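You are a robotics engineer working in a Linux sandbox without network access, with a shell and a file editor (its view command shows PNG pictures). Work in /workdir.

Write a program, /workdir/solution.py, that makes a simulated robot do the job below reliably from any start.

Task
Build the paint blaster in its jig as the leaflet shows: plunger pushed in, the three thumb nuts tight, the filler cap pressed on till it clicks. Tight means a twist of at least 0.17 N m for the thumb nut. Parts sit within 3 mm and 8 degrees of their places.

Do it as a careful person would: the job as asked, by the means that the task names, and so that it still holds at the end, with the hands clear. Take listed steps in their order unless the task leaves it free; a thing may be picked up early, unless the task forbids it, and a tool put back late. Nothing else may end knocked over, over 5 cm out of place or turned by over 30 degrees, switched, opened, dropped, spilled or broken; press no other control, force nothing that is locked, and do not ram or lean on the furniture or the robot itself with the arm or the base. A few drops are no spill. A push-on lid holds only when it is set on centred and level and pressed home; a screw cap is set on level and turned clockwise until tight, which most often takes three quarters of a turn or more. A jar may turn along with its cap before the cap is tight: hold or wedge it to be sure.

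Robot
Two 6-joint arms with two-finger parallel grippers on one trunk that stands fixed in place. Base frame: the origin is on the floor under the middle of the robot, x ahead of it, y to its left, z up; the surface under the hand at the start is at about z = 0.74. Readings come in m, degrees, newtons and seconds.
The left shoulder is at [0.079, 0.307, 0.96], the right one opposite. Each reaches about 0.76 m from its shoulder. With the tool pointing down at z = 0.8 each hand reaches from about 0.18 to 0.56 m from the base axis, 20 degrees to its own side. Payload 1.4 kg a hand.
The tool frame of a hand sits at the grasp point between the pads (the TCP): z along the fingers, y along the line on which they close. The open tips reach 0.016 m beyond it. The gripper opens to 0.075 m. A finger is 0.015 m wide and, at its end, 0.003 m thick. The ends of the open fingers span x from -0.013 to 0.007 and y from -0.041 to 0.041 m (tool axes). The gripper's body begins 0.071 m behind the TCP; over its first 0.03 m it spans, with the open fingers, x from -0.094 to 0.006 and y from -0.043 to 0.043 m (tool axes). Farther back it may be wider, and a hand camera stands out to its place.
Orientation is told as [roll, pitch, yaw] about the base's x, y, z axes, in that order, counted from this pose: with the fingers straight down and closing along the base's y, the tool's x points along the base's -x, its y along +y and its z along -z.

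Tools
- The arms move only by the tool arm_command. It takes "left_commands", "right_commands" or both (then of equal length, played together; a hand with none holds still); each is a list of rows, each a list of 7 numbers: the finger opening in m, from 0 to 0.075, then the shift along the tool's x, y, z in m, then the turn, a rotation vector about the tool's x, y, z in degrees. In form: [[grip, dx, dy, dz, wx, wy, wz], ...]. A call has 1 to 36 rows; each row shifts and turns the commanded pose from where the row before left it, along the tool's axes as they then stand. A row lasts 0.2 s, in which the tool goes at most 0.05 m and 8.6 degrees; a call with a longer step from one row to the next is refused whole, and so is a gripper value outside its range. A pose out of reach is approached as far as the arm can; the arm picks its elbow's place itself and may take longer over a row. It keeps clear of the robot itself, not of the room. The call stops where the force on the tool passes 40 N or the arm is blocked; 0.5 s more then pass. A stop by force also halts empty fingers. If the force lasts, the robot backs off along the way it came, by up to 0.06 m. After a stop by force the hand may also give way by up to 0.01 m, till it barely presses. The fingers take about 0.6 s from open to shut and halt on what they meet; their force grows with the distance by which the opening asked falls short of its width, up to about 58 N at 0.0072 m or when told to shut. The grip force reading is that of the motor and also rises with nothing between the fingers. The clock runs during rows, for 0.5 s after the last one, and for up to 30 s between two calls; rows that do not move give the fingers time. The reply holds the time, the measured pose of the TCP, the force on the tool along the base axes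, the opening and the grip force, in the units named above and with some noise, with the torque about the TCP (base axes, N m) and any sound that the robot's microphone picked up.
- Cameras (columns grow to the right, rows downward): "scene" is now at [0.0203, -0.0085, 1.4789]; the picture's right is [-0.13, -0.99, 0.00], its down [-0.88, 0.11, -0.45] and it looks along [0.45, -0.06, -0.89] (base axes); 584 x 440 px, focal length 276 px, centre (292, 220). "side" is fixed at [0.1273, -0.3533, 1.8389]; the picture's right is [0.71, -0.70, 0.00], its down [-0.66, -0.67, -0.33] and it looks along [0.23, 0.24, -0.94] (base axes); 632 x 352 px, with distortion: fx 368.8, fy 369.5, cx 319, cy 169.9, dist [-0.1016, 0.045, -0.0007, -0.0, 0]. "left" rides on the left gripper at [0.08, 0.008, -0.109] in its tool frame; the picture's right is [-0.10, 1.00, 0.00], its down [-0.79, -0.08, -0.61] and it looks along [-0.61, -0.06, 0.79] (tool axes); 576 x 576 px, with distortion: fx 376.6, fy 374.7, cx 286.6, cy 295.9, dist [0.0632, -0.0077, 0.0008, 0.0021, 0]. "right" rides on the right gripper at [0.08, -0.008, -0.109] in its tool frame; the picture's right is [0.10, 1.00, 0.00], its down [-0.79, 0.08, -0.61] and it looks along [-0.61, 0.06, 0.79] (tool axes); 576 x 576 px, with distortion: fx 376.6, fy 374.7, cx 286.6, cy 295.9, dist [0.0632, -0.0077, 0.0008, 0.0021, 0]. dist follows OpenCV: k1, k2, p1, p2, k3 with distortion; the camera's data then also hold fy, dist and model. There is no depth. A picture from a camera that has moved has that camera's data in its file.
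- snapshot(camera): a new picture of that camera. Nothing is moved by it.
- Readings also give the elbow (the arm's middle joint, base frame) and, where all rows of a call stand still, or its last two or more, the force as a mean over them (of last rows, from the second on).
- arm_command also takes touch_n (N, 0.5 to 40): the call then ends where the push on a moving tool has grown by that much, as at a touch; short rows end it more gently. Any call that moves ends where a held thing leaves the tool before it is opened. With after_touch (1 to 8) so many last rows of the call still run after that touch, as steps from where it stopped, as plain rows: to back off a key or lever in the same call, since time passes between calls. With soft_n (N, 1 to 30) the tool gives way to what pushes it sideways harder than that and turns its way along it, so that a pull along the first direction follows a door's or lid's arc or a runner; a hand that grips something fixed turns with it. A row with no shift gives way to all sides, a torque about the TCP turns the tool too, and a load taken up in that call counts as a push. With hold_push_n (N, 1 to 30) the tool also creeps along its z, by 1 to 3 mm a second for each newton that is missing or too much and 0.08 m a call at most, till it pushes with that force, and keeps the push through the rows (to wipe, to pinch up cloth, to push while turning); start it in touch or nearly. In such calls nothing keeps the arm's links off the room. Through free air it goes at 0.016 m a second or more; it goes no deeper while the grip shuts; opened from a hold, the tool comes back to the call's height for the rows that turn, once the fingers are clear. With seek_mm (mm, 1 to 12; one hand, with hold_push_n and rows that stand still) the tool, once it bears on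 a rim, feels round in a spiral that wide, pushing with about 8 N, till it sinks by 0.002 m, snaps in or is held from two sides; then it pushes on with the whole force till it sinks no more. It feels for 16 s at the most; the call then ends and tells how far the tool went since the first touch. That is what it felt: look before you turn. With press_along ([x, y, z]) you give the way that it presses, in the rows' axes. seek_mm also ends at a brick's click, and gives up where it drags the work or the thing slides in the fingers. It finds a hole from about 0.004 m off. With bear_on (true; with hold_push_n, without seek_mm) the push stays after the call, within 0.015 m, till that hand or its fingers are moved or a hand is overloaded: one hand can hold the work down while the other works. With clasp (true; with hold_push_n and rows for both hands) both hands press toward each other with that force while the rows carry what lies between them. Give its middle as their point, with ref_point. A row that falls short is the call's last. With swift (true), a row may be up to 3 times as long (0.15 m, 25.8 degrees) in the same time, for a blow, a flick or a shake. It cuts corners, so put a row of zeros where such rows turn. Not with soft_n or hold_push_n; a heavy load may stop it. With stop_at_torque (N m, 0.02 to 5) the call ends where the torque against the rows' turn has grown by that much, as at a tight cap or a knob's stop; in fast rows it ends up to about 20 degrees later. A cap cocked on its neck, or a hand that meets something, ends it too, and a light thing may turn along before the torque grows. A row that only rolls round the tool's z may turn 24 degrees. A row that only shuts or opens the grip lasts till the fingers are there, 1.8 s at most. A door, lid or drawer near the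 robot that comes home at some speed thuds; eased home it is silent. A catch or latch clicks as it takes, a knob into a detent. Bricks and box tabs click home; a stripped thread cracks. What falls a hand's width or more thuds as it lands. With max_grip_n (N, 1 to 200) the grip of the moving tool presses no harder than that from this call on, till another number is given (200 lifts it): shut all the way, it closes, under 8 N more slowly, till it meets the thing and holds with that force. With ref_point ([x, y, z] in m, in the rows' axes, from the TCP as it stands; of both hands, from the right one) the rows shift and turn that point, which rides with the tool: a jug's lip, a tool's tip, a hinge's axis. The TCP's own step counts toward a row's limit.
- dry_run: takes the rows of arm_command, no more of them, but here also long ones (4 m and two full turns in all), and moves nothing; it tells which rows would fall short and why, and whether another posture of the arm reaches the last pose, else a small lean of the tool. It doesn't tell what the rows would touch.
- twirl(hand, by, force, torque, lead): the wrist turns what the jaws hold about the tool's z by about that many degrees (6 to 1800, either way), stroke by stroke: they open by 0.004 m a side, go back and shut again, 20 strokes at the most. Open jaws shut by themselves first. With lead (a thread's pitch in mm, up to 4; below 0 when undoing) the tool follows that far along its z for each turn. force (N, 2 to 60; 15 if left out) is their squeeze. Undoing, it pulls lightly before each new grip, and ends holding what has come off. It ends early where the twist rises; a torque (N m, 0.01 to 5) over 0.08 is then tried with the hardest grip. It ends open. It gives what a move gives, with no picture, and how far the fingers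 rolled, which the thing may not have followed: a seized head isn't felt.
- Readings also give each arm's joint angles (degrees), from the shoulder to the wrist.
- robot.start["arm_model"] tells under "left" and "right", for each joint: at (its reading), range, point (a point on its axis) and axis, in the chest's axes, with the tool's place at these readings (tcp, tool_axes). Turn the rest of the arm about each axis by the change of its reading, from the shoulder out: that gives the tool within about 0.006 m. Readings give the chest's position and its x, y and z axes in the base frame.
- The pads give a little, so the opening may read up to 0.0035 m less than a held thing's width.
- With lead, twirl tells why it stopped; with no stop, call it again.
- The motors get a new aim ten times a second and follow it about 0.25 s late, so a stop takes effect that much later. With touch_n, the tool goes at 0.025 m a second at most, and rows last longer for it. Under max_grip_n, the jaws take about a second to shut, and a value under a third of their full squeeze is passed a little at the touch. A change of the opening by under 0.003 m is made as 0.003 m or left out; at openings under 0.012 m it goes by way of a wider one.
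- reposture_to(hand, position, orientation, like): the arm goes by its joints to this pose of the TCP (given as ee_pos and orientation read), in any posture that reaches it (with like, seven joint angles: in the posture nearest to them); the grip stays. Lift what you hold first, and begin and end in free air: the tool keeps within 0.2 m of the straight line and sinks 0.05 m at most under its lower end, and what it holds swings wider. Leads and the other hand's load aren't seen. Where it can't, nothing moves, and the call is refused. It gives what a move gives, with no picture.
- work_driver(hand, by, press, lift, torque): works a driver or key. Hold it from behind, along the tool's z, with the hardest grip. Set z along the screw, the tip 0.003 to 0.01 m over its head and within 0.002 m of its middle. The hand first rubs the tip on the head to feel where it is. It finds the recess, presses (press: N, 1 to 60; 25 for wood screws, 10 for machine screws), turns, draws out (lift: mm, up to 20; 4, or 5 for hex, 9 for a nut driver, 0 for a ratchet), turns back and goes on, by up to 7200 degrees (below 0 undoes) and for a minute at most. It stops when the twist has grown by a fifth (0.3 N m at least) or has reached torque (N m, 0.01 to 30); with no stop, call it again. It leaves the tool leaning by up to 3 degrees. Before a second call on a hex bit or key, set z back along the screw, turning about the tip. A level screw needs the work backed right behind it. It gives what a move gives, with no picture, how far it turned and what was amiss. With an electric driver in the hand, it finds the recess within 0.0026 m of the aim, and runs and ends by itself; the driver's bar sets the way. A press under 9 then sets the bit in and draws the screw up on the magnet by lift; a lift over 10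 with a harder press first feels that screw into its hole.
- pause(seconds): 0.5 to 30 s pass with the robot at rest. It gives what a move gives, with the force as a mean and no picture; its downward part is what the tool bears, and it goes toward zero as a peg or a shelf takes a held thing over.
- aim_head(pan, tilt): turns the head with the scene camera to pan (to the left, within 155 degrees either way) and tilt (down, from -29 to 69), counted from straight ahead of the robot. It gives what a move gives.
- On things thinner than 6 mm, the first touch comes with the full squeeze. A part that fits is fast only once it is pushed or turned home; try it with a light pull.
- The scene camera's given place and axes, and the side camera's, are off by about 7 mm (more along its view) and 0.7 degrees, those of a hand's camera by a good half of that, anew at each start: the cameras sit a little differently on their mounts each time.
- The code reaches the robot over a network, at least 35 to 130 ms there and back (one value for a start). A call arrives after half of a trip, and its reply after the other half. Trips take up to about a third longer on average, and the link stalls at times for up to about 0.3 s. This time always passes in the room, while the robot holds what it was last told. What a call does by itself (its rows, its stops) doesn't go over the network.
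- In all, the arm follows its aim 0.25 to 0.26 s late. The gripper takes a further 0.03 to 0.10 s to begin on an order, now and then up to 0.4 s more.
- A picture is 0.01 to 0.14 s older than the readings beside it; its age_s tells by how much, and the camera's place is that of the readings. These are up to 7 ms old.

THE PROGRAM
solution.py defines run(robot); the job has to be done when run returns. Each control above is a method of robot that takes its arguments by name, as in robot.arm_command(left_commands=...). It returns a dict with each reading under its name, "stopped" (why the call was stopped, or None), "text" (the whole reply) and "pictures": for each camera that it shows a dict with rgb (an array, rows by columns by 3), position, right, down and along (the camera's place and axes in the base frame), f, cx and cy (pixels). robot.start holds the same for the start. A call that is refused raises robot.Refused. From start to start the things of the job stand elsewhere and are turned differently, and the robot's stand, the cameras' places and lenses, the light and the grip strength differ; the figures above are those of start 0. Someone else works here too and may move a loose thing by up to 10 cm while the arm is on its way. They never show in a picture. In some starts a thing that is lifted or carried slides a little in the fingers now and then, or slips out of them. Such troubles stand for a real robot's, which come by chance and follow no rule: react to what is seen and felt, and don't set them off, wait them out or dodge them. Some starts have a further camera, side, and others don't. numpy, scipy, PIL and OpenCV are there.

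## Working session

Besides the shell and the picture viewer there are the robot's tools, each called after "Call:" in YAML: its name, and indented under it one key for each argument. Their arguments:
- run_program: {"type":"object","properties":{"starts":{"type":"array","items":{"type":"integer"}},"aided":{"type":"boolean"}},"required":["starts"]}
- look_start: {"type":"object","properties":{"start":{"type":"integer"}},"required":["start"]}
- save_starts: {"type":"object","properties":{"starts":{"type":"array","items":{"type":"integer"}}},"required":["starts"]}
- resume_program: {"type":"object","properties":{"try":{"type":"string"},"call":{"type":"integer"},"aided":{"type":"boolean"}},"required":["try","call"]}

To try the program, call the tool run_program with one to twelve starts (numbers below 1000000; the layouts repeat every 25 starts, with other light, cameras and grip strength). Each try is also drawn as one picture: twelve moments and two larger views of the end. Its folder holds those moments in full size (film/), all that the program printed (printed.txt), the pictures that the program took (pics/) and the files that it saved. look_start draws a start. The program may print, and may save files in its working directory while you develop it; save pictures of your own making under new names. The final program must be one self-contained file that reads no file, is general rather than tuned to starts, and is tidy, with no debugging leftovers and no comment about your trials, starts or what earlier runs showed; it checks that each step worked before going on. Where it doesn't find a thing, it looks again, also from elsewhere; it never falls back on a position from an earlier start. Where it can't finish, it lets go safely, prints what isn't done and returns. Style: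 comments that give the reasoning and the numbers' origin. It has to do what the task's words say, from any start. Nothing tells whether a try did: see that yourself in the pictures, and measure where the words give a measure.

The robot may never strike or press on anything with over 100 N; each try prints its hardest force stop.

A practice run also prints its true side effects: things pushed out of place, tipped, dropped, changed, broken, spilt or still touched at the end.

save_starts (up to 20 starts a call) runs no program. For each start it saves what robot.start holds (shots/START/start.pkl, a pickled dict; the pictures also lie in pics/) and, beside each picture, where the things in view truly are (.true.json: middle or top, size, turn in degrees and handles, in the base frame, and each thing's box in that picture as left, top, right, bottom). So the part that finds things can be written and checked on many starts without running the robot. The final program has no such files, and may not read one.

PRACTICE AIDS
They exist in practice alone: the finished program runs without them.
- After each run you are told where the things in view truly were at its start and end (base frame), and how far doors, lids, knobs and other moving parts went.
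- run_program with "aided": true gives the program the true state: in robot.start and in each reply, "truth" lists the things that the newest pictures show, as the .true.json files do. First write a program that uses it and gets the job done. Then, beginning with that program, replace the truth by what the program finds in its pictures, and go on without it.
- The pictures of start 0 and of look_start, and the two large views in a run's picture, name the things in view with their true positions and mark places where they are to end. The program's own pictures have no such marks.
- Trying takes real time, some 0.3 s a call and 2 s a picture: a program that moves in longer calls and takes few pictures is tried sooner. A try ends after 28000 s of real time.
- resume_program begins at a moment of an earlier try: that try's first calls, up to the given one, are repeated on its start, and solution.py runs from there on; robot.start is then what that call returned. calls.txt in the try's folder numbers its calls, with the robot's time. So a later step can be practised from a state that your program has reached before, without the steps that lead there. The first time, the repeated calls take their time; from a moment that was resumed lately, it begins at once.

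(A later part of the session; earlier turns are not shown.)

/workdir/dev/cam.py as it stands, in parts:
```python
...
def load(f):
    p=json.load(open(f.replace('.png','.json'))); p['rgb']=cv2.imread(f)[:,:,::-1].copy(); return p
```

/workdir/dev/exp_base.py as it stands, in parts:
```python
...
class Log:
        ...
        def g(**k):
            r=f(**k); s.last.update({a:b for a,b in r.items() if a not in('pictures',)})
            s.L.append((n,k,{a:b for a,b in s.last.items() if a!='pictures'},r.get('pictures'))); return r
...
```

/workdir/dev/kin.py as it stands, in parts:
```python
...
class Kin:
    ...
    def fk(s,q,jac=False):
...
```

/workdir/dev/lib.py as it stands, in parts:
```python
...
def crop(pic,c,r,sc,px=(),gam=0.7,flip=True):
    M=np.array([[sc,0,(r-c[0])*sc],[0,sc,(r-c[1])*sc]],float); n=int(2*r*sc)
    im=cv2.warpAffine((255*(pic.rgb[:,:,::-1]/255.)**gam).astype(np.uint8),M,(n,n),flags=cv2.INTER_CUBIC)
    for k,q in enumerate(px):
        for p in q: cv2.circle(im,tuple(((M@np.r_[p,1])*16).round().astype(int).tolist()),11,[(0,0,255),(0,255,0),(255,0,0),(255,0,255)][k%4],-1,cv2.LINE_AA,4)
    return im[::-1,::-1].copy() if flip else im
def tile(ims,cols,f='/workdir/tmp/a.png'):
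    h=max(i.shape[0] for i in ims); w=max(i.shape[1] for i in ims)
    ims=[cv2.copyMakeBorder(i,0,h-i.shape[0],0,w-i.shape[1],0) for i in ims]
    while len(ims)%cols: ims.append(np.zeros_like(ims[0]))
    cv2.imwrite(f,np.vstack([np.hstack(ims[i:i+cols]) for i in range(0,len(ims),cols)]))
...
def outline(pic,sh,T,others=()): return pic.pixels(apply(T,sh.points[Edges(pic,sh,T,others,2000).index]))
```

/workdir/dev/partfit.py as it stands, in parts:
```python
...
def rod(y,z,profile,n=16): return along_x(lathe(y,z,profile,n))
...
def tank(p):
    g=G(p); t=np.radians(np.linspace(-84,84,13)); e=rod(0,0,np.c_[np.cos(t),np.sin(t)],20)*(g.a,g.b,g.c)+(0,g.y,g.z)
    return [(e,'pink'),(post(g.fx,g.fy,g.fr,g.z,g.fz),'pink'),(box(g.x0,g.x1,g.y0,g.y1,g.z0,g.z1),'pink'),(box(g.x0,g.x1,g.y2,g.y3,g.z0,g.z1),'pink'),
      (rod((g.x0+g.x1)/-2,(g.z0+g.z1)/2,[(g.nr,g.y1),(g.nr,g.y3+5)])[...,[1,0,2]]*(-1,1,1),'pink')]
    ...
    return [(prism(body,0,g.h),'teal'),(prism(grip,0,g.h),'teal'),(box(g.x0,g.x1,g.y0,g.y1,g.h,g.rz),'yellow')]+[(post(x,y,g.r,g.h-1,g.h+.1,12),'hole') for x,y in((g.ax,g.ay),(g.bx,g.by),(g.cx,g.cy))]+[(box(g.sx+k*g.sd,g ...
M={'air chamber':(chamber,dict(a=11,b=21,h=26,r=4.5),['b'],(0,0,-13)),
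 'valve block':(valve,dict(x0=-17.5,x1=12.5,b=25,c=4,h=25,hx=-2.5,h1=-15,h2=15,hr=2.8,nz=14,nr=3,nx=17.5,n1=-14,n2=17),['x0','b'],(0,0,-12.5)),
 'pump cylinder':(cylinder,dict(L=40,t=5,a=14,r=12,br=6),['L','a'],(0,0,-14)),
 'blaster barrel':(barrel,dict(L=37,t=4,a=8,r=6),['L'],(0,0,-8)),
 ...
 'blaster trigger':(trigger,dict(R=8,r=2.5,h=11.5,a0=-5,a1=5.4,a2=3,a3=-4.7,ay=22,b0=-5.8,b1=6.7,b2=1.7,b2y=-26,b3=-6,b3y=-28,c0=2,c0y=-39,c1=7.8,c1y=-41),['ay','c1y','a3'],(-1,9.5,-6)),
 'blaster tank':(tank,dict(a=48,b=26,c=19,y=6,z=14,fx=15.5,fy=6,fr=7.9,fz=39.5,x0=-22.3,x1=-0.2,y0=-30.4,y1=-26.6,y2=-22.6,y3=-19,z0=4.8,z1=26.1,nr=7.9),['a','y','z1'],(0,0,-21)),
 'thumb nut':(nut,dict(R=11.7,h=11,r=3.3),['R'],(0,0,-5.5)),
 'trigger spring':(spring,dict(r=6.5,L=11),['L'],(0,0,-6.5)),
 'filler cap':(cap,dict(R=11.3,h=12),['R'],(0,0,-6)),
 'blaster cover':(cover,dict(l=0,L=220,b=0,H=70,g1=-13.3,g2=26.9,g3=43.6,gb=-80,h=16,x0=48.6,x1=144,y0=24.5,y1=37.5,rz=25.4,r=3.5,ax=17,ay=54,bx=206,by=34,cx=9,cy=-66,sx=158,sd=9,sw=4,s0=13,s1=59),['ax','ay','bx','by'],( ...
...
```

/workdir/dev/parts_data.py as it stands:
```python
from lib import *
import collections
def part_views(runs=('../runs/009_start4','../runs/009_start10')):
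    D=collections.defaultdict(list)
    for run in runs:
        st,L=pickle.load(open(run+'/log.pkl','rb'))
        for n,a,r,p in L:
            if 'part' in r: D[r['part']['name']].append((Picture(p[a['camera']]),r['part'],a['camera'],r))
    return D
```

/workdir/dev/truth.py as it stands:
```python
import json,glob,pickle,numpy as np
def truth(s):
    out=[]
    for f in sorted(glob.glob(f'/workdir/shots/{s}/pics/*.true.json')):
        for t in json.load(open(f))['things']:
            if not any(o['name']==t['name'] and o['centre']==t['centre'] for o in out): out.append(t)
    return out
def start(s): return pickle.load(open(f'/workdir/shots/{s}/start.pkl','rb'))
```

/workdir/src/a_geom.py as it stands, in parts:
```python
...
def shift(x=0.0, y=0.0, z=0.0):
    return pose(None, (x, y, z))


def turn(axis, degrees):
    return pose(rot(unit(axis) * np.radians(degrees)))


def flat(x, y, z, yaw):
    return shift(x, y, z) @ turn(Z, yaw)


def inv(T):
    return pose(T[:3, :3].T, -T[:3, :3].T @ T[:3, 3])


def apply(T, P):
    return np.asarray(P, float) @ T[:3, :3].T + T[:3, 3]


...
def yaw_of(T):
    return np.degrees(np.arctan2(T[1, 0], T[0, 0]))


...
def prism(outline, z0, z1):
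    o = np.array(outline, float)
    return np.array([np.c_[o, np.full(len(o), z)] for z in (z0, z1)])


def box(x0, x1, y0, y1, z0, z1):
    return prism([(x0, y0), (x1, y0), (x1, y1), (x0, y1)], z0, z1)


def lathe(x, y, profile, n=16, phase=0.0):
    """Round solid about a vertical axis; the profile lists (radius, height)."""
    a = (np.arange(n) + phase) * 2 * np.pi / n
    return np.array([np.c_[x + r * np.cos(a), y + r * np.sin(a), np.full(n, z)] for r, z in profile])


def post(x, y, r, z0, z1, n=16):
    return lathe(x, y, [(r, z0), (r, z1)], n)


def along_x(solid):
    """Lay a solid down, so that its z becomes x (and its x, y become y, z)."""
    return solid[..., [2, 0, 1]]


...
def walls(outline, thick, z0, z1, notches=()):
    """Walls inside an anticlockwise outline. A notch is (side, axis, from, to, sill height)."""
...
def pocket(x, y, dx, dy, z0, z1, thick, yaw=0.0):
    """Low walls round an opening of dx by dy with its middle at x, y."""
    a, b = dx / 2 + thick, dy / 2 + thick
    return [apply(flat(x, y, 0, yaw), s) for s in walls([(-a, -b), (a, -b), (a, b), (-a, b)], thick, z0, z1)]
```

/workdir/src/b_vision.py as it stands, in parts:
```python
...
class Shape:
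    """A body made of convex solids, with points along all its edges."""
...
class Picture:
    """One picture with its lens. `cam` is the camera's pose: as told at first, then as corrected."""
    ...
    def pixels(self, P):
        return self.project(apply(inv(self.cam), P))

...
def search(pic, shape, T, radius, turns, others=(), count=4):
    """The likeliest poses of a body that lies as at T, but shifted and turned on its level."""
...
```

View /workdir/tmp/a.png

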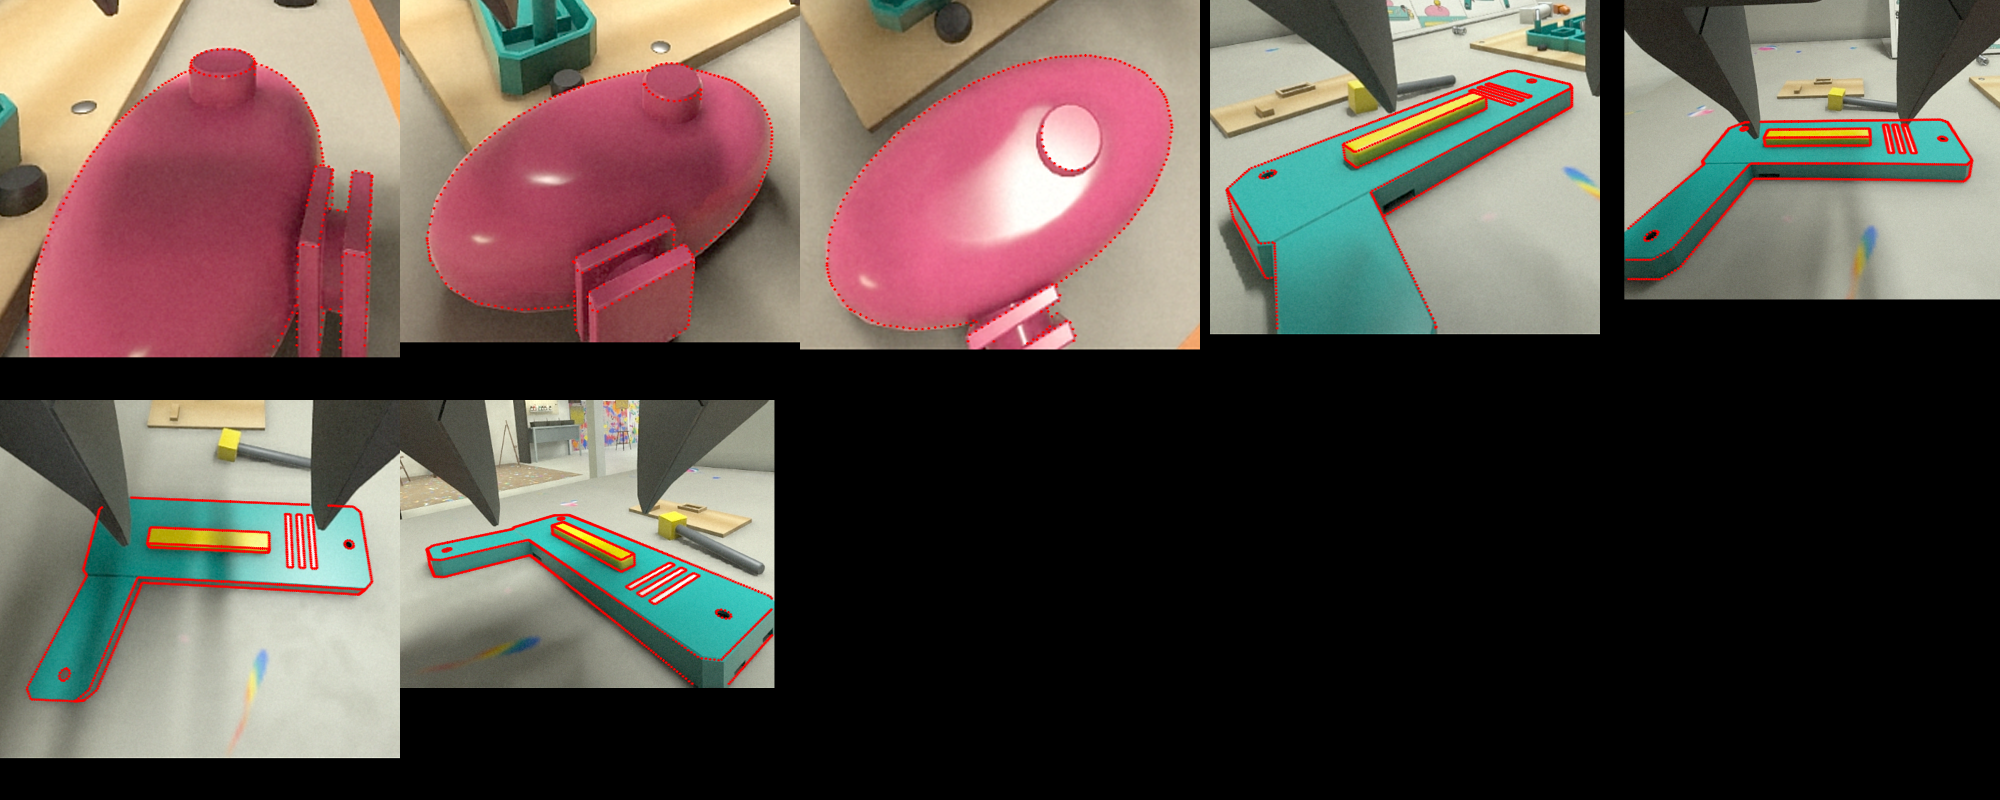

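```bash
cd /workdir/dev; python3 - <<'E'
s=open('partfit.py').read()
s=s.replace("t=np.radians(np.linspace(-84,84,13)); e=rod(0,0,np.c_[np.cos(t),np.sin(t)],20)*(g.a,g.b,g.c)+(0,g.y,g.z)","t=np.radians(np.linspace(-82,82,12)); e=lathe(0,0,np.c_[np.cos(t)**(20/g.p),np.sign(t)*np.abs(np.sin(t))**(20/g.p)],32)*(g.a,g.b,g.c)+(0,g.y,g.z)")
s=s.replace("dict(a=48,b=26,c=19,y=6,z=14,","dict(p=28,a=48,b=26,c=17,y=6,z=15,")
open('partfit.py','w').write(s)
E
python3 partfit.py tank;  python3 -c "
import cv2; a=cv2.imread('../tmp/a.png')[:,:1200]; b=cv2.imread('../tmp/leaf2.png'); print(b.shape); b=cv2.resize(b,None,fx=1200/b.shape[1],fy=1200/b.shape[1]); cv2.imwrite('../tmp/a.png',cv2.vconcat([a,b]))"
```

```text
blaster tank p=27.0 a=48.0 b=25.9 c=18.6 y=6.0 z=15.0 fx=15.6 fy=6.1 fr=7.9 fz=39.2 x0=-22.4 x1=-0.2 y0=-30.3 y1=-26.4 y2=-22.4 y3=-19.0 z0=4.6 z1=26.1 nr=7.9 
 [[0.43 0.4  0.32]
 [0.5  0.56 0.72]]
(1334, 1600, 3)
```

View /workdir/tmp/a.png

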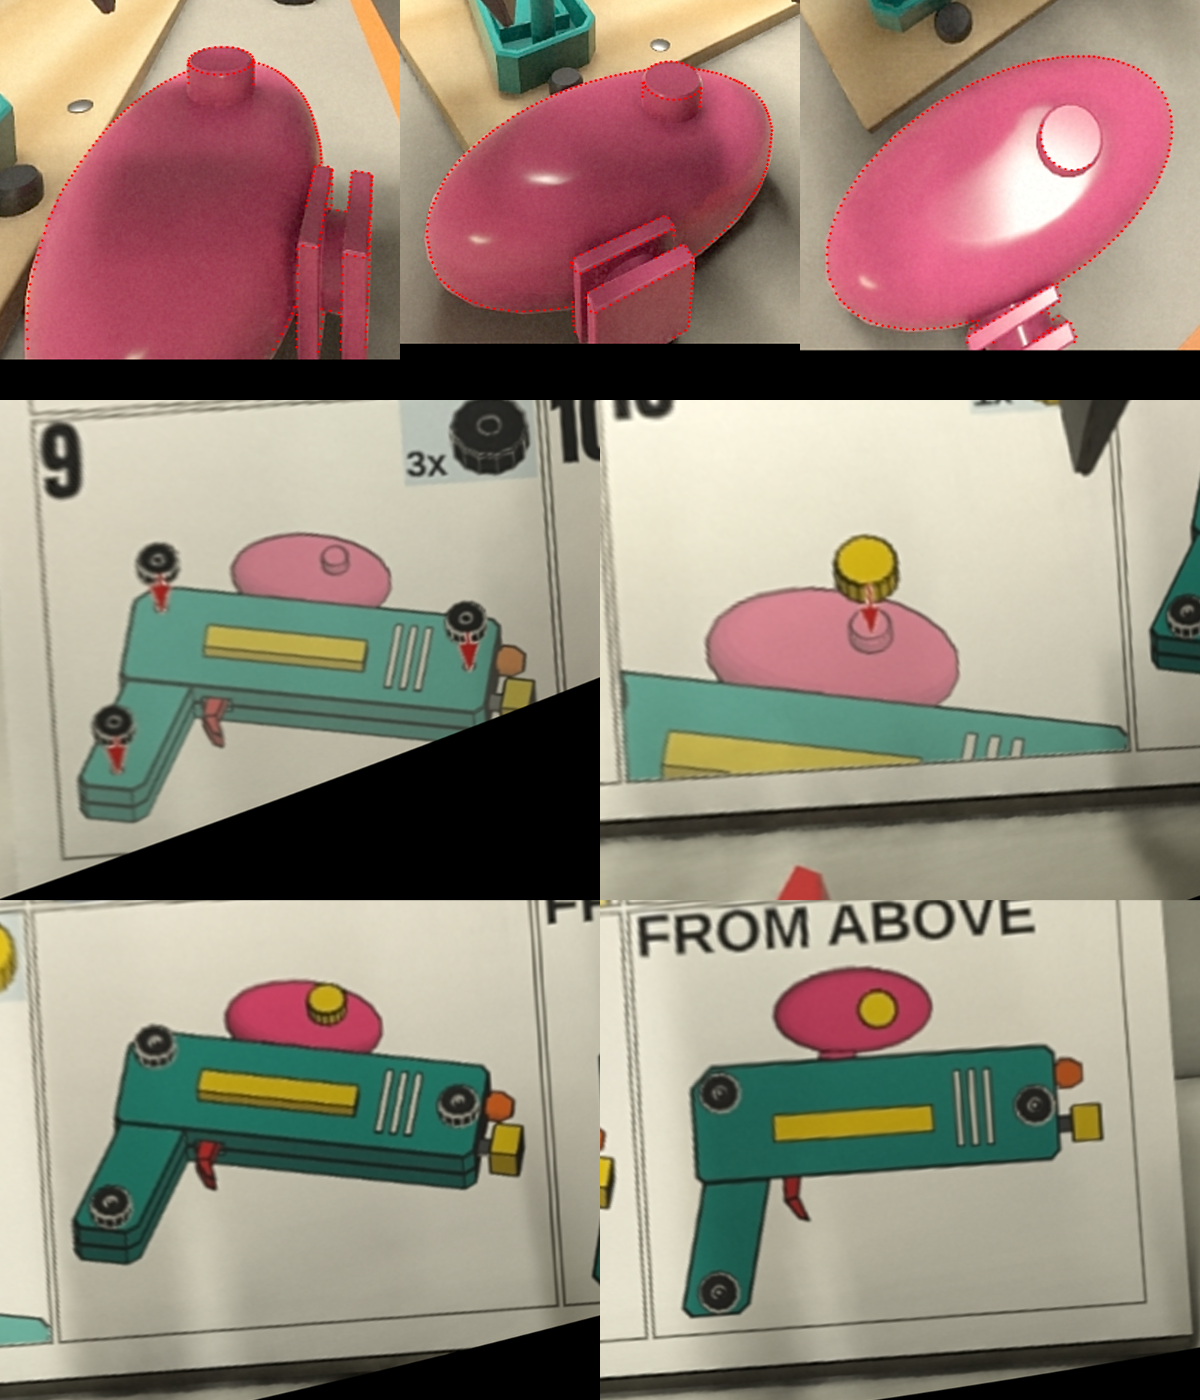

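```bash
cd /workdir/dev
python3 - <<'E'
from lib import *
from truth import *
from kin import Kin
st=start(0); print(st['arm_model']['left']); print([k for k in st])
k=Kin(st['arm_model']['left'])
for q in ([0,0,90,90,90,0],):
    p,R,J,P=k.fk(np.radians(q),True); print(p*1000,R,P*1000,J[3:].T,sep='\n')
k=Kin(st['arm_model']['right'])
p,R,J,P=k.fk(np.radians([0,0,90,90,90,0]),True); print(p*1000,R,P*1000,J[3:].T,sep='\n')
for s in range(25):
    t=[t for t in truth(s) if 'leaflet' in t['name'] or 'rest' in t['name'] or 'plunger' in t['name'] or 'shell' in t['name']]
    print(s,[(u['name'][-6:],[round(c*1000) for c in u['centre']],u['yaw'],u['tilt']) for u in t])
E
```

```text
{'at': [-21.0, 5.93, 0.0, 95.2, 78.29, 90.14, -20.64], 'range': [[-148.0, 173.0], [-88.0, 118.0], [0.0, 0.0], [2.0, 175.0], [-88.0, 88.0], [2.0, 178.0], [-118.0, 118.0]], 'point': [[0.06, 0.3, -0.0409], [0.0787, 0.3071, 0.0], [0.0787, 0.3071, 0.0], [0.1041, 0.3169, 0.2626], [0.3394, 0.4072, 0.2742], [0.3769, 0.4216, 0.2006], [0.3404, 0.4077, 0.1649]], 'axis': [[0.0, 0.0, -1.0], [-0.3583, 0.9336, 0.0], [0.0, 0.0, 0.0], [-0.3583, 0.9336, 0.0], [-0.3583, 0.9336, 0.0], [0.9336, 0.3583, 0.0103], [-0.0087, -0.006, 0.9999]], 'slides': [False, False, False, False, False, False, False], 'tcp': [0.2975, 0.4082, 0.0335], 'tool_axes': [[-0.9999, -0.0063, -0.0088], [-0.0063, 1.0, 0.0059], [0.0087, 0.006, -0.9999]]}
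['stopped', 'text', 'time_s', 'left_ee_pos', 'left_orientation', 'left_force', 'left_moment', 'left_gripper_width', 'left_finger_force', 'left_joint angles', 'left_elbow', 'right_ee_pos', 'right_orientation', 'right_force', 'right_moment', 'right_gripper_width', 'right_finger_force', 'right_joint angles', 'right_elbow', 'chest position', 'chest axes', 'head pan, tilt', 'pictures', 'arm_model']
[ 280.99  299.97 1043.71]
[[-1. -0.  0.]
 [-0.  1.  0.]
 [-0.  0. -1.]]
[[  60.    300.    919.1 ]
 [  80.    299.93  960.  ]
 [  79.95  299.98 1224.01]
 [ 325.    299.95 1284.04]
 [ 364.43  299.96 1210.04]
 [ 325.01  299.98 1174.73]]
[[ 0.  0. -1.]
 [ 0.  1.  0.]
 [ 0.  1.  0.]
 [ 0.  1. -0.]
 [ 1. -0.  0.]
 [-0. -0.  1.]]
[ 280.96 -300.05 1043.66]
[[-1.  0. -0.]
 [ 0.  1. -0.]
 [ 0. -0. -1.]]
[[  60.   -300.    919.1 ]
 [  79.96 -299.96  960.  ]
 [  79.98 -300.01 1224.04]
 [ 325.01 -299.99 1283.98]
 [ 364.52 -300.05 1209.95]
 [ 325.02 -299.97 1174.68]]
[[ 0.  0.  1.]
 [ 0.  1.  0.]
 [ 0.  1.  0.]
 [ 0.  1.  0.]
 [-1.  0.  0.]
 [-0. -0. -1.]]
0 [('lunger', [611, 346, 754], -15.0, 3), (' shell', [425, -84, 771], -90.0, 0), ('r rest', [566, 318, 745], -113.0, 0)]
1 [('lunger', [512, 405, 749], -14.0, 4), (' shell', [375, -84, 771], -90.0, 0), ('r rest', [500, 265, 745], -90.0, 0)]
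2 [('lunger', [594, 433, 750], -95.0, 21), (' shell', [475, -34, 771], -90.0, 0)]
3 [('lunger', [725, 449, 749], 109.0, 4), (' shell', [475, 116, 771], -90.0, 0), ('r rest', [600, 465, 745], -90.0, 0)]
4 [('lunger', [481, 301, 749], 79.0, 4), (' shell', [425, 16, 771], -90.0, 0)]
5 [('lunger', [568, 166, 749], -71.0, 4), (' shell', [375, 16, 771], -90.0, 0), ('r rest', [500, 365, 745], -90.0, 0)]
6 [('lunger', [609, 397, 752], 171.0, 8), (' shell', [425, -34, 771], -90.0, 0), ('r rest', [546, 370, 745], -107.0, 0)]
7 [('lunger', [737, 169, 749], 164.0, 4), (' shell', [425, -34, 771], -90.0, 0)]
8 [('lunger', [566, 425, 749], 154.0, 4), (' shell', [425, 16, 771], -90.0, 0)]
9 [('lunger', [666, 267, 749], -127.0, 4), (' shell', [375, -84, 771], -90.0, 0), ('r rest', [500, 265, 745], -90.0, 0)]
10 [('lunger', [630, 321, 749], -54.0, 4), (' shell', [375, 66, 771], -90.0, 0), ('r rest', [500, 415, 745], -90.0, 0)]
11 [('lunger', [504, 224, 749], 93.0, 4), (' shell', [425, 16, 771], -90.0, 0), ('r rest', [550, 365, 745], -90.0, 0)]
12 [('lunger', [697, 380, 749], 102.0, 4), (' shell', [475, 117, 771], -90.0, 0), ('r rest', [600, 465, 745], -90.0, 0)]
13 [('lunger', [561, 262, 749], -85.0, 4), (' shell', [375, 66, 771], -90.0, 0)]
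14 [('lunger', [730, 439, 749], -35.0, 4), (' shell', [475, 16, 771], -90.0, 0)]
15 [('lunger', [608, 438, 749], 144.0, 4), (' shell', [375, 17, 771], -90.0, 0), ('r rest', [500, 365, 745], -90.0, 0)]
16 [('lunger', [687, 272, 752], -175.0, 8), (' shell', [475, -34, 771], -90.0, 0)]
17 [('lunger', [621, 345, 752], -10.0, 8), (' shell', [425, 66, 771], -90.0, 0), ('r rest', [646, 378, 745], -53.0, 0)]
18 [('lunger', [550, 383, 749], 103.0, 4), (' shell', [475, -34, 771], -90.0, 0), ('r rest', [600, 315, 745], -90.0, 0)]
19 [('lunger', [719, 419, 749], -38.0, 4), (' shell', [425, 117, 771], -90.0, 0), ('r rest', [550, 465, 745], -90.0, 0)]
20 [('lunger', [744, 395, 749], -147.0, 4), (' shell', [425, 117, 771], -90.0, 0), ('r rest', [550, 465, 745], -90.0, 0)]
21 [('lunger', [367, 556, 749], -74.0, 4), (' shell', [425, 66, 771], -90.0, 0), ('r rest', [550, 415, 745], -90.0, 0)]
22 [('lunger', [726, 398, 749], -171.0, 4), (' shell', [475, 117, 771], -90.0, 0)]
23 [('lunger', [601, 180, 749], 81.0, 4), (' shell', [425, -34, 771], -90.0, 0)]
24 [('lunger', [656, 322, 749], 62.0, 4), (' shell', [425, -34, 771], -90.0, 0), ('r rest', [572, 287, 745], -87.0, 0)]
```

```bash
cd /workdir/dev; cat > t.py <<'E'
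from lib import *
from truth import *
from parts_data import part_views
ims=[]
for s in (0,3,7,21):
    st=start(s); print(s,list(st['pictures']),st['chest position'],st['head pan, tilt'])
    for c in ('scene','side'):
        if c in st['pictures']:
            p=Picture(st['pictures'][c]); im=(255*(p.rgb[:,:,::-1]/255.)**0.6).astype(np.uint8).copy()
            for z,col in ((893,(0,0,255)),):
                for x in (100,150,200):
                    for q in p.pixels(np.array([(x,y,z) for y in range(-600,601,50)])): cv2.circle(im,tuple(q.round().astype(int).tolist()),1,col,-1)
            ims.append(im)
tile(ims,3)
import glob,re
E
python3 t.py
```

```text
0 ['scene', 'right', 'left', 'side'] [0.0, 0.0, 0.9599] [-7.3, 63.0]
3 ['scene', 'right', 'left', 'side'] [-0.0002, -0.0002, 0.96] [11.8, 53.2]
7 ['scene', 'right', 'left', 'side'] [-0.0, -0.0001, 0.96] [-1.6, 61.0]
21 ['scene', 'right', 'left', 'side'] [0.0, -0.0001, 0.9602] [1.0, 49.9]
```

View /workdir/tmp/a.png

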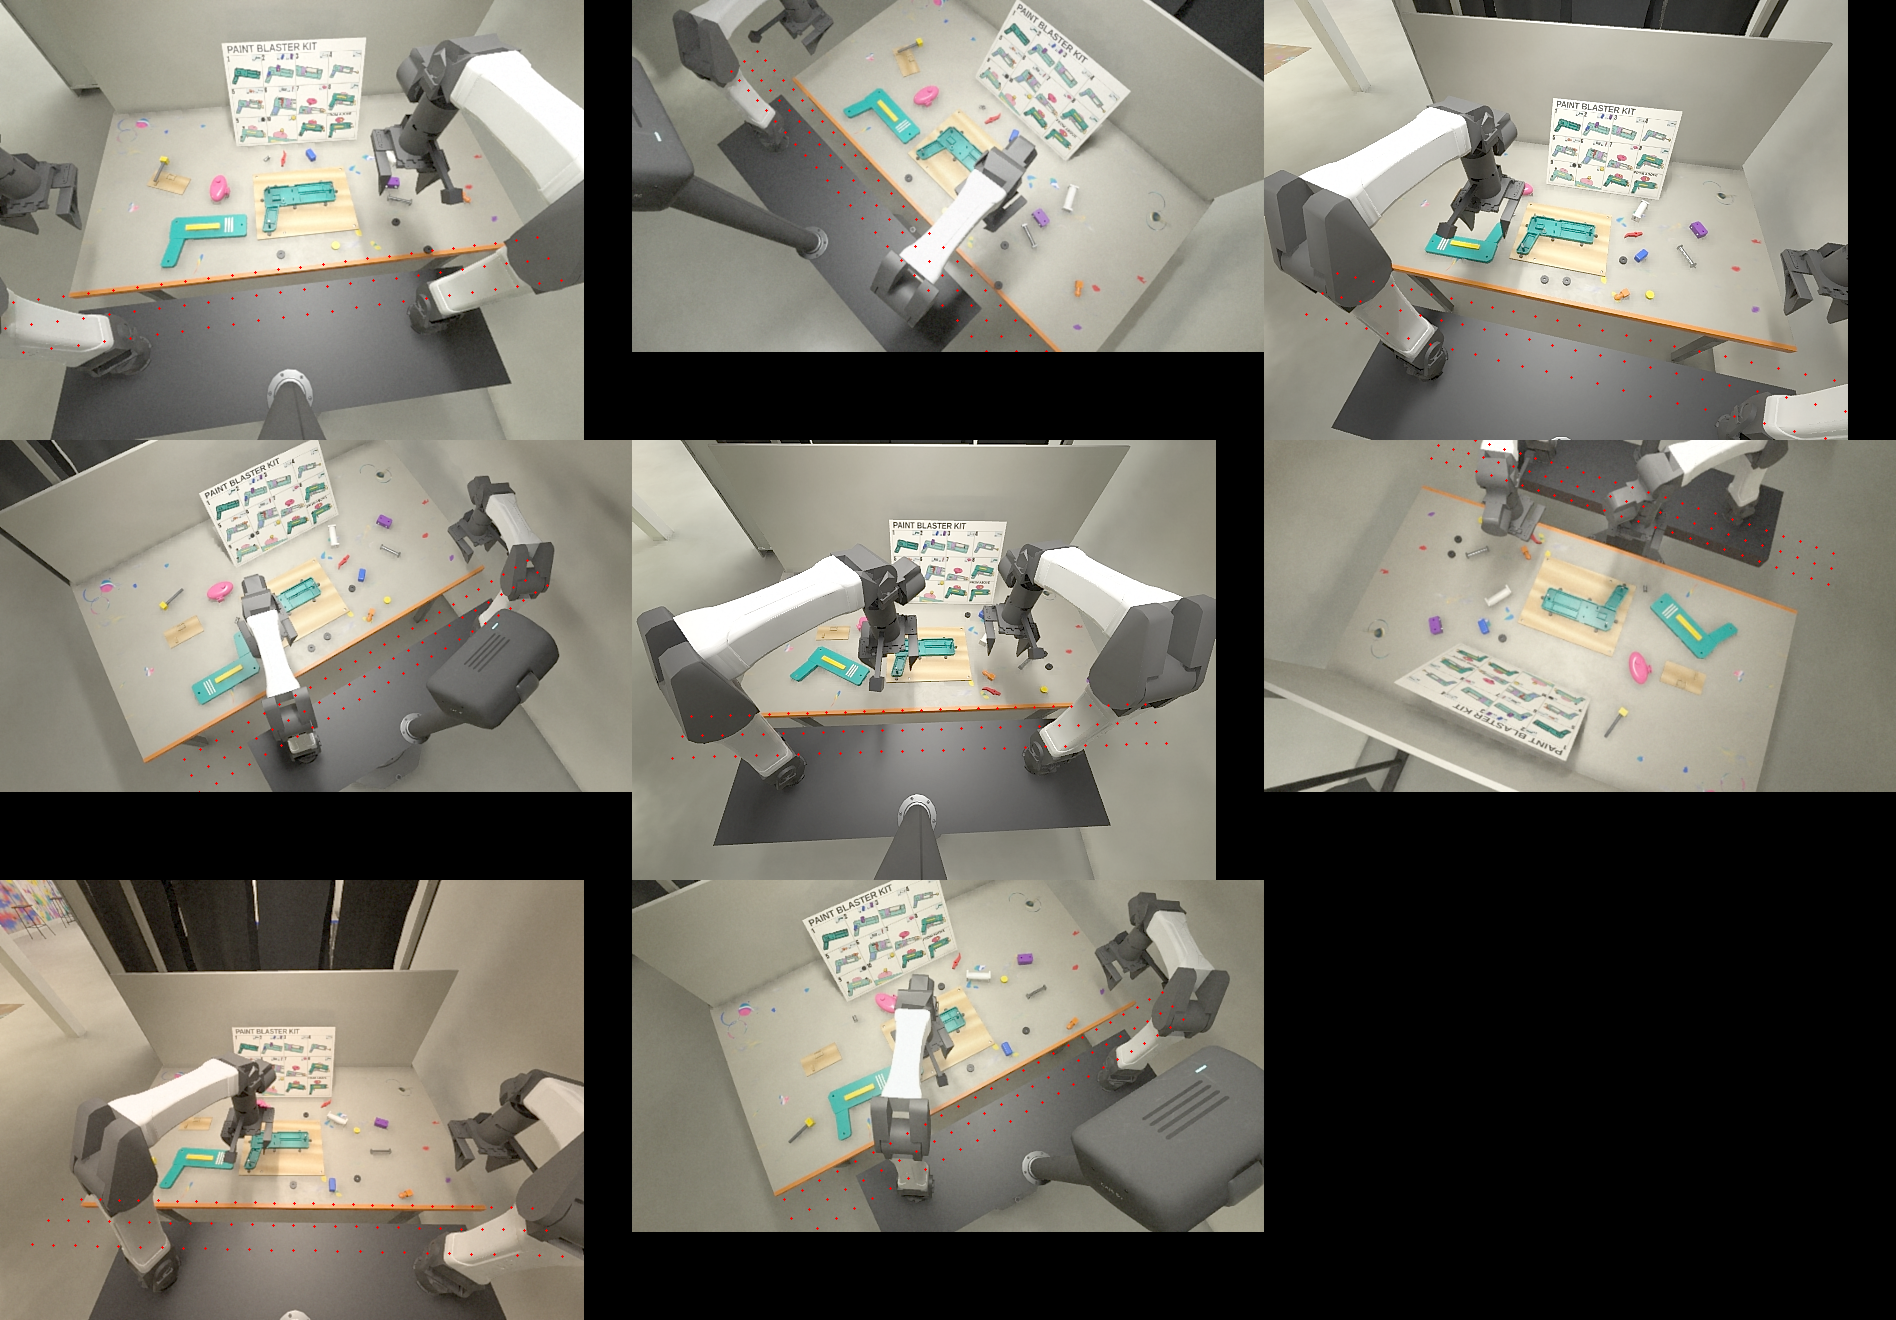

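```bash
cd /workdir; cat > src/c_models.py <<'E'
# ---------------------------------------------------------------------------------------------
# The things. Their sizes are measured from close pictures of the kit and of the grippers.
# ---------------------------------------------------------------------------------------------
TABLE = 740.0       # the world's z is counted so that the table is here; each arm is calibrated to it
BOARD = 8.0         # thickness of the jig's board
AXIS = 17.0         # height above the board of the axis that the inner parts share


def painted(paint, *solids):
    return [(solid, paint) for solid in solids]


def rod(y, z, profile, n=16):
    """Round solid along x; the profile lists (radius, x)."""
    return along_x(lathe(y, z, profile, n))


def hole(x, y, r, z):
    return post(x, y, r, z - 1, z + 0.1, 12)


# The blaster's frame: x toward the muzzle, y toward the tank, z up from the board, and the origin
# at the lower rear corner of the body.
BODY = [(3.9, 0), (214.2, 0), (220, 5.8), (220, 64.7), (214.9, 69.8), (11.9, 69.8), (0, 57.9), (0, 3.9)]
HANDLE = [(4, -0.2), (-13.3, -74.4), (-8.4, -80.1), (19.7, -80.1), (26.9, -73.6), (43.6, -0.2)]
STUDS = [(16.8, 54.1), (206.2, 34.1), (8.8, -66.2)]


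def jig_items():
    teal = [prism(BODY, 0, 2.9), prism(HANDLE, 0, 2.9), post(57.9, 13.5, 7.2, 2.9, 11)]
    teal += walls(BODY, 2.9, 2.9, 16, [(0, 0, 48.9, 66.9, 10.4), (2, 1, 15.2, 26.7, 12),
                                       (2, 1, 45.3, 58.5, 10.9), (4, 0, 97.7, 80.2, 8.8)])
    teal += walls(HANDLE, 2.9, 2.9, 16) + [post(89, y, 2.3, 2.9, 20.5, 12) for y in (19.9, 49.9)]
    teal += [post(x, y, 4.5, 2.9, 31.5) for x, y in STUDS]
    # Pockets: middle, opening, turn, height of the floor and of the rim.
    for x, y, dx, dy, yaw, floor, rim in ((152.1, 20.9, 80.1, 28, 0, 3.1, 9), (147.1, 52, 73.8, 15.6, 0, 8.9, 12.3),
                                          (201.3, 52, 19.6, 17.7, 0, 7.6, 10.4), (37.9, 30, 21.6, 12.7, 0, 10.5, 16.1),
                                          (16.9, -31.3, 21.6, 41.7, -13, 4, 9.6)):
        teal += pocket(x, y, dx, dy, 2.9, rim, 3.3, yaw)
        teal.append(apply(flat(x, y, 0, yaw), box(-dx / 2, dx / 2, -dy / 2, dy / 2, 1, floor)))
    pegs = [(6, -86.7), (90, -7), (185.1, -6.7), (-6.6, 29.8), (40, 76.2), (185.1, 76.3), (226.5, 35.7)]
    return (painted('teal', *teal) + painted('black', *[post(x, y, 5.6, 0, 5, 12) for x, y in pegs])
            + painted('metal', post(57.9, 13.5, 1.8, 11, 27, 8), *[post(x, y, 3.1, 31.5, 44, 12) for x, y in STUDS])
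            + painted('wood', box(-30, 270, -98.3, 133.2, -BOARD, 0)))


JIG = Shape(jig_items(), 2.5)
# The leaflet leans back by 30 degrees; its frame is at the middle of its foot, x away from the reader.
LEAFLET = Shape(painted('white', apply(turn(Y, 30), box(0, 3, -210, 210, 0, 303))), 8)
# The plunger's wooden rest, without the low ribs on it.
REST = Shape(painted('wood', box(-62, 62, -32, 32, 0, 5)), 3)
# The plate that the arms stand on, in the base frame.
PLATFORM = Shape(painted('black', box(-100, 160, -450, 450, 800, 895)), 12)

# A finger in the tool frame: z, far edge (the near edge is x = 6), inner and outer face from the pad.
FINGER = [(16, -4.9, 0, 2.8), (4, -15.9, 0, 4.9), (-8, -26.7, 0.55, 6.8), (-22, -39.3, 1.4, 11.9),
          (-36, -52.6, 2.1, 18.5), (-54, -85, 2.1, 27), (-68, -100, 2.1, 27)]


@functools.cache
def hand_shape(opening, whole=False):
    """The gripper at that opening. Whole, it includes the camera on its boom and the wrist."""
    solids = []
    for s in (1, -1):
        rings = np.array([[(x, s * (opening / 2 + y), z) for x, y in ((far, a), (6, a), (6, b), (far, b))]
                          for z, far, a, b in FINGER])
        solids += [rings[k:k + 2] for k in range(len(rings) - 1)]
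    solids.append(box(-96, 6, -52, 52, -96, -65))
    if whole:
        solids += [apply(shift(87, 0, -119) @ turn(Y, -37.6), box(-13, 13, -22, 22, -13, 13)),
                   box(-14, 85, -14, 14, -122, -110), post(-44, 0, 32, -130, -96, 8), post(-44, 0, 85, -210, -130, 8)]
    return Shape(painted('finger', *solids), 4 if whole else 2)


class Kind:
    """A kind of part, in a frame that has z = 0 under it and its axes as in the blaster.

    seats: its places in the blaster. period: the turn after which it looks the same (0: round).
    grips: (x, y, direction of closing or None for any, width, height of the finger tips, height at
    which the pads should bear, shifts allowed along the pads). rim: how high it sits if it misses
    its seat. squeeze: the grip in N.
    """

    def __init__(self, name, items, seats, period, grips, rim, squeeze=25, rough=False):
        self.name, self.seats, self.period, self.grips = name, seats, period, grips
        self.rim, self.squeeze = rim, squeeze
        self.shape = Shape(items, 1.5 if np.ptp(np.vstack([s[0] for s, _ in items]), axis=0).max() < 120 else 3, rough)
        self.paint = items[0][1]


def rounded_box(a, b, h, r):
    c = np.radians([90 * k + 30 * j for k in range(4) for j in range(4)])
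    corner = np.repeat([(1, 1), (-1, 1), (-1, -1), (1, -1)], 4, 0) * (a - r, b - r)
    return np.array([np.c_[corner + r * max(np.cos(t), 0.01) * np.c_[np.cos(c), np.sin(c)],
                           np.full(16, (r if k < 4 else h - r) + r * np.sin(t))]
                     for k, t in enumerate(np.radians([-90, -60, -30, 0, 0, 30, 60, 90]))])


def spool(paint, half, flange, side, r):
    """A tube between two square flanges."""
    return painted(paint, rod(0, side, [(r, flange - half), (r, half - flange)], 20),
                   *[box(x, x + flange, -side, side, 0, 2 * side) for x in (-half, half - flange)])


def tank_items():
    # The body is a super-ellipsoid: a little fuller than an ellipsoid, seen from the side.
    t = np.radians(np.linspace(-82, 82, 12))
    body = lathe(0, 0, np.c_[np.cos(t) ** 0.72, np.sign(t) * np.abs(np.sin(t)) ** 0.72], 28)
    neck = apply(shift(-11.3, 0, 18) @ turn(Z, 90), rod(0, 0, [(7.9, -32.5), (7.9, -20)]))
    return painted('pink', body * (48, 25.9, 18.3) + (0, 0, 18), post(15.6, 0, 7.9, 18, 42), neck,
                   *[box(-22.4, -0.2, y, y + 3.7, 7.3, 28.7) for y in (-36.2, -28.5)])


CHAMBER = Kind('air chamber', painted('blue', rounded_box(10.85, 21, 25.8, 4.5)), [flat(16.9, -31.3, 4, -13)], 180,
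               [(0, 0, 0, 22, 13.5, 18, (0, -6, 6)), (0, 0, 90, 42, 13.5, 18, (0,))], 5.6)
VALVE = Kind('valve block',
             painted('purple', prism([(-15.1, -21.1), (-11.2, -25), (14.9, -25), (14.9, 25), (-11.2, 25),
                                      (-15.1, 21.1)], 0.7, 24.1))
             + painted('hole', hole(0, -15, 2.8, 24.1), hole(0, 15, 2.8, 24.1))
             + painted('metal', *[rod(y, 13.7, [(2.9, 14.9), (2.9, 19.4)], 12) for y in (-15, 15)]),
             [flat(89, 34.9, 3, 0)], 360, [(0, 0, 0, 30, 12, 18, (0,)), (0, 0, 90, 50, 14.5, 19, (0,))], 17.5)
CYLINDER = Kind('pump cylinder',
                spool('white', 40, 5.2, 14, 12.2) + painted('hole', rod(0, 14, [(5.5, 39), (5.5, 40.1)])),
                [flat(152.1, 20.9, 3, 0)], 360, [(0, 0, 90, 24.5, 9, 14, (0, -10, 10))], 6)
PLUNGER = Kind('plunger', painted('yellow', box(31.2, 48, -11, 11, 0, 22))
               + painted('rod', rod(0, 11, [(3.8, -48), (4.8, -47), (4.8, 31.2)])),
               [flat(197, 20.9, AXIS - 11, 0)], 360, [(39.6, 0, 90, 22, 5, 13, (0,))], 4, 40)
NOZZLE = Kind('nozzle', painted('orange', box(-22.5, -3.1, -9, 9, 0, 18), rod(0, 9, [(5.7, -3.1), (5.7, 8.2)]),
                                rod(0, 9, [(8.8, 8.2), (8.8, 15.2), (4.6, 22.5)])),
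              [flat(214.1, 52, 8, 0)], 360,
              [(0, 0, 0, 45, 4.5, 9, (0,)), (-12.8, 0, 90, 18, 8.5, 13, (0, -5, 5))], 2.5)
BARREL = Kind('barrel', spool('metal', 37, 4.8, 8, 6.1), [flat(147.1, 52, 9, 0)], 180,
              [(0, 0, 90, 12.2, 4.3, 8, (0, -10, 10))], 3.3)
SPRING = Kind('spring', painted('metal', rod(0, 6.5, [(6.7, -11), (6.7, 11)])), [flat(37.9, 30, 10.5, 0)], 180,
              [(0, 0, 0, 22, 6.3, 9, (0,)), (0, 0, 90, 13, 3, 6.5, (0,))], 5.6, 15, rough=True)
TRIGGER = Kind('trigger',
               painted('red', post(0, 0, 8.2, 0.4, 11.6),
                       *[prism(o, 0.4, 11.6) for o in ([(-5, 0), (5.7, 0), (3.1, 22), (-4.7, 22)],
                                                       [(-6, 0), (-6.1, -27.8), (1.7, -25.9), (6.8, 0)],
                                                       [(-6.1, -27.8), (1.9, -38.9), (7.7, -41), (1.7, -25.9)])])
               + painted('hole', hole(0, 0, 2.4, 11.6)),
               [flat(57.9, 13.5, 11, 0)], 360, [(0, 0, 0, 16.4, 4.5, 8, (0, -2.5, 2.5))], 16)
TANK = Kind('tank', tank_items(), [flat(100.3, 98.8, AXIS - 18, 0)], 360,
            [(15.6, 0, None, 15.8, 35.5, 39, (0,)), (10, 0, 90, 50.6, 9, 18, (0,))], 7, 40)
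COVER = Kind('cover', painted('teal', prism(BODY, 0, 15.8), prism(HANDLE, 0, 15.8))
             + painted('yellow', box(48.6, 143.5, 24.4, 37.6, 15.8, 25.4))
             + painted('hole', *[hole(x, y, 3.5, 15.8) for x, y in STUDS])
             + painted('white', *[box(x, x + 4.1, 13.4, 59, 15, 16.1) for x in (157.7, 166.7, 175.7)]),
             [flat(0, 0, 16, 0)], 360, [(90, 31, 90, 13.5, 17.5, 22, (0, -12, 12))], 15, 55)
NUT = Kind('thumb nut', painted('black', post(0, 0, 11.7, 0.3, 10.6, 24)) + painted('hole', hole(0, 0, 3.3, 10.6)),
           [flat(x, y, 32, 0) for x, y in STUDS], 0, [(0, 0, None, 23.4, 2.5, 7, (0,))], 12)
CAP = Kind('filler cap', painted('yellow', post(0, 0, 11.3, 0.6, 11.3, 24)), [TANK.seats[0] @ shift(15.6, 0, 33)], 0,
           [(0, 0, None, 22.6, 3.5, 8, (0,))], 9)
# The leaflet's order, steps 2 to 10.
ORDER = [CHAMBER, VALVE, CYLINDER, PLUNGER, NOZZLE, BARREL, SPRING, TRIGGER, TANK, COVER, NUT, NUT, NUT, CAP]
E
sed -i 's/^import cv2$/import functools\n\nimport cv2/' src/a_geom.py
cd dev; cat > t.py <<'E'
from lib import *
from truth import *
import glob
for f in sorted(glob.glob('../shots/*/pics/*.true.json'))[:400]:
    for t in json.load(open(f))['things']:
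        if 'leaf' in t['name']: print(f,t)
print(len(JIG.points),len(JIG.planes),[len(k.shape.points) for k in ORDER],len(hand_shape(75,True).points))
ims=[]
for s in (0,4,10,12,21,23):
    st=start(s); pic=Picture(st['pictures']['scene']); S=np.array([t for t in truth(s) if 'shell' in t['name']][0]['centre'])*1000
    t=time.time(); f=max(search(pic,JIG,flat(S[0],S[1],748,-90)@shift(-103.5,5,0),30,(-3,0,3)),key=lambda f:f.score); t1=time.time()
    g=max(search(pic,LEAFLET,flat(S[0]+280,S[1],740,0),70,np.arange(-12,13,2)),key=lambda f:f.score); L=inv(f.T)@g.T
    print(s,round(f.score,2),round(g.score,2),L[:3,3],yaw_of(L),t1-t,time.time()-t1)
    ims.append(crop(pic,pic.pixels([apply(g.T,(-60,0,80))])[0],130,2.2,[outline(pic,JIG,f.T),outline(pic,LEAFLET,g.T)],flip=False))
tile(ims,3)
E
python3 t.py
```

```text
7020 556 [944, 494, 1416, 1060, 564, 1100, 304, 540, 3560, 1072, 300, 300, 300, 264] 2036
0 0.48 0.75 [130.04 254.    -7.92] 87.18434371219307 0.07485628128051758 0.18184900283813477
4 0.33 0.56 [ 85.6  267.16  -9.1 ] 91.59473551362994 0.05255246162414551 0.19926667213439941
10 0.44 0.5 [120.34 255.87  -7.97] 86.30618288668785 0.04993915557861328 0.17630362510681152
12 0.54 0.52 [126.9  291.1  -14.54] 91.83187557857495 0.08278989791870117 0.1792905330657959
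21 0.4 0.55 [122.87 266.18 -10.55] 91.32409456616448 0.05335879325866699 0.18192052841186523
23 0.36 0.56 [128.23 251.41 -10.7 ] 85.00404487827053 0.10717320442199707 0.17479944229125977
```

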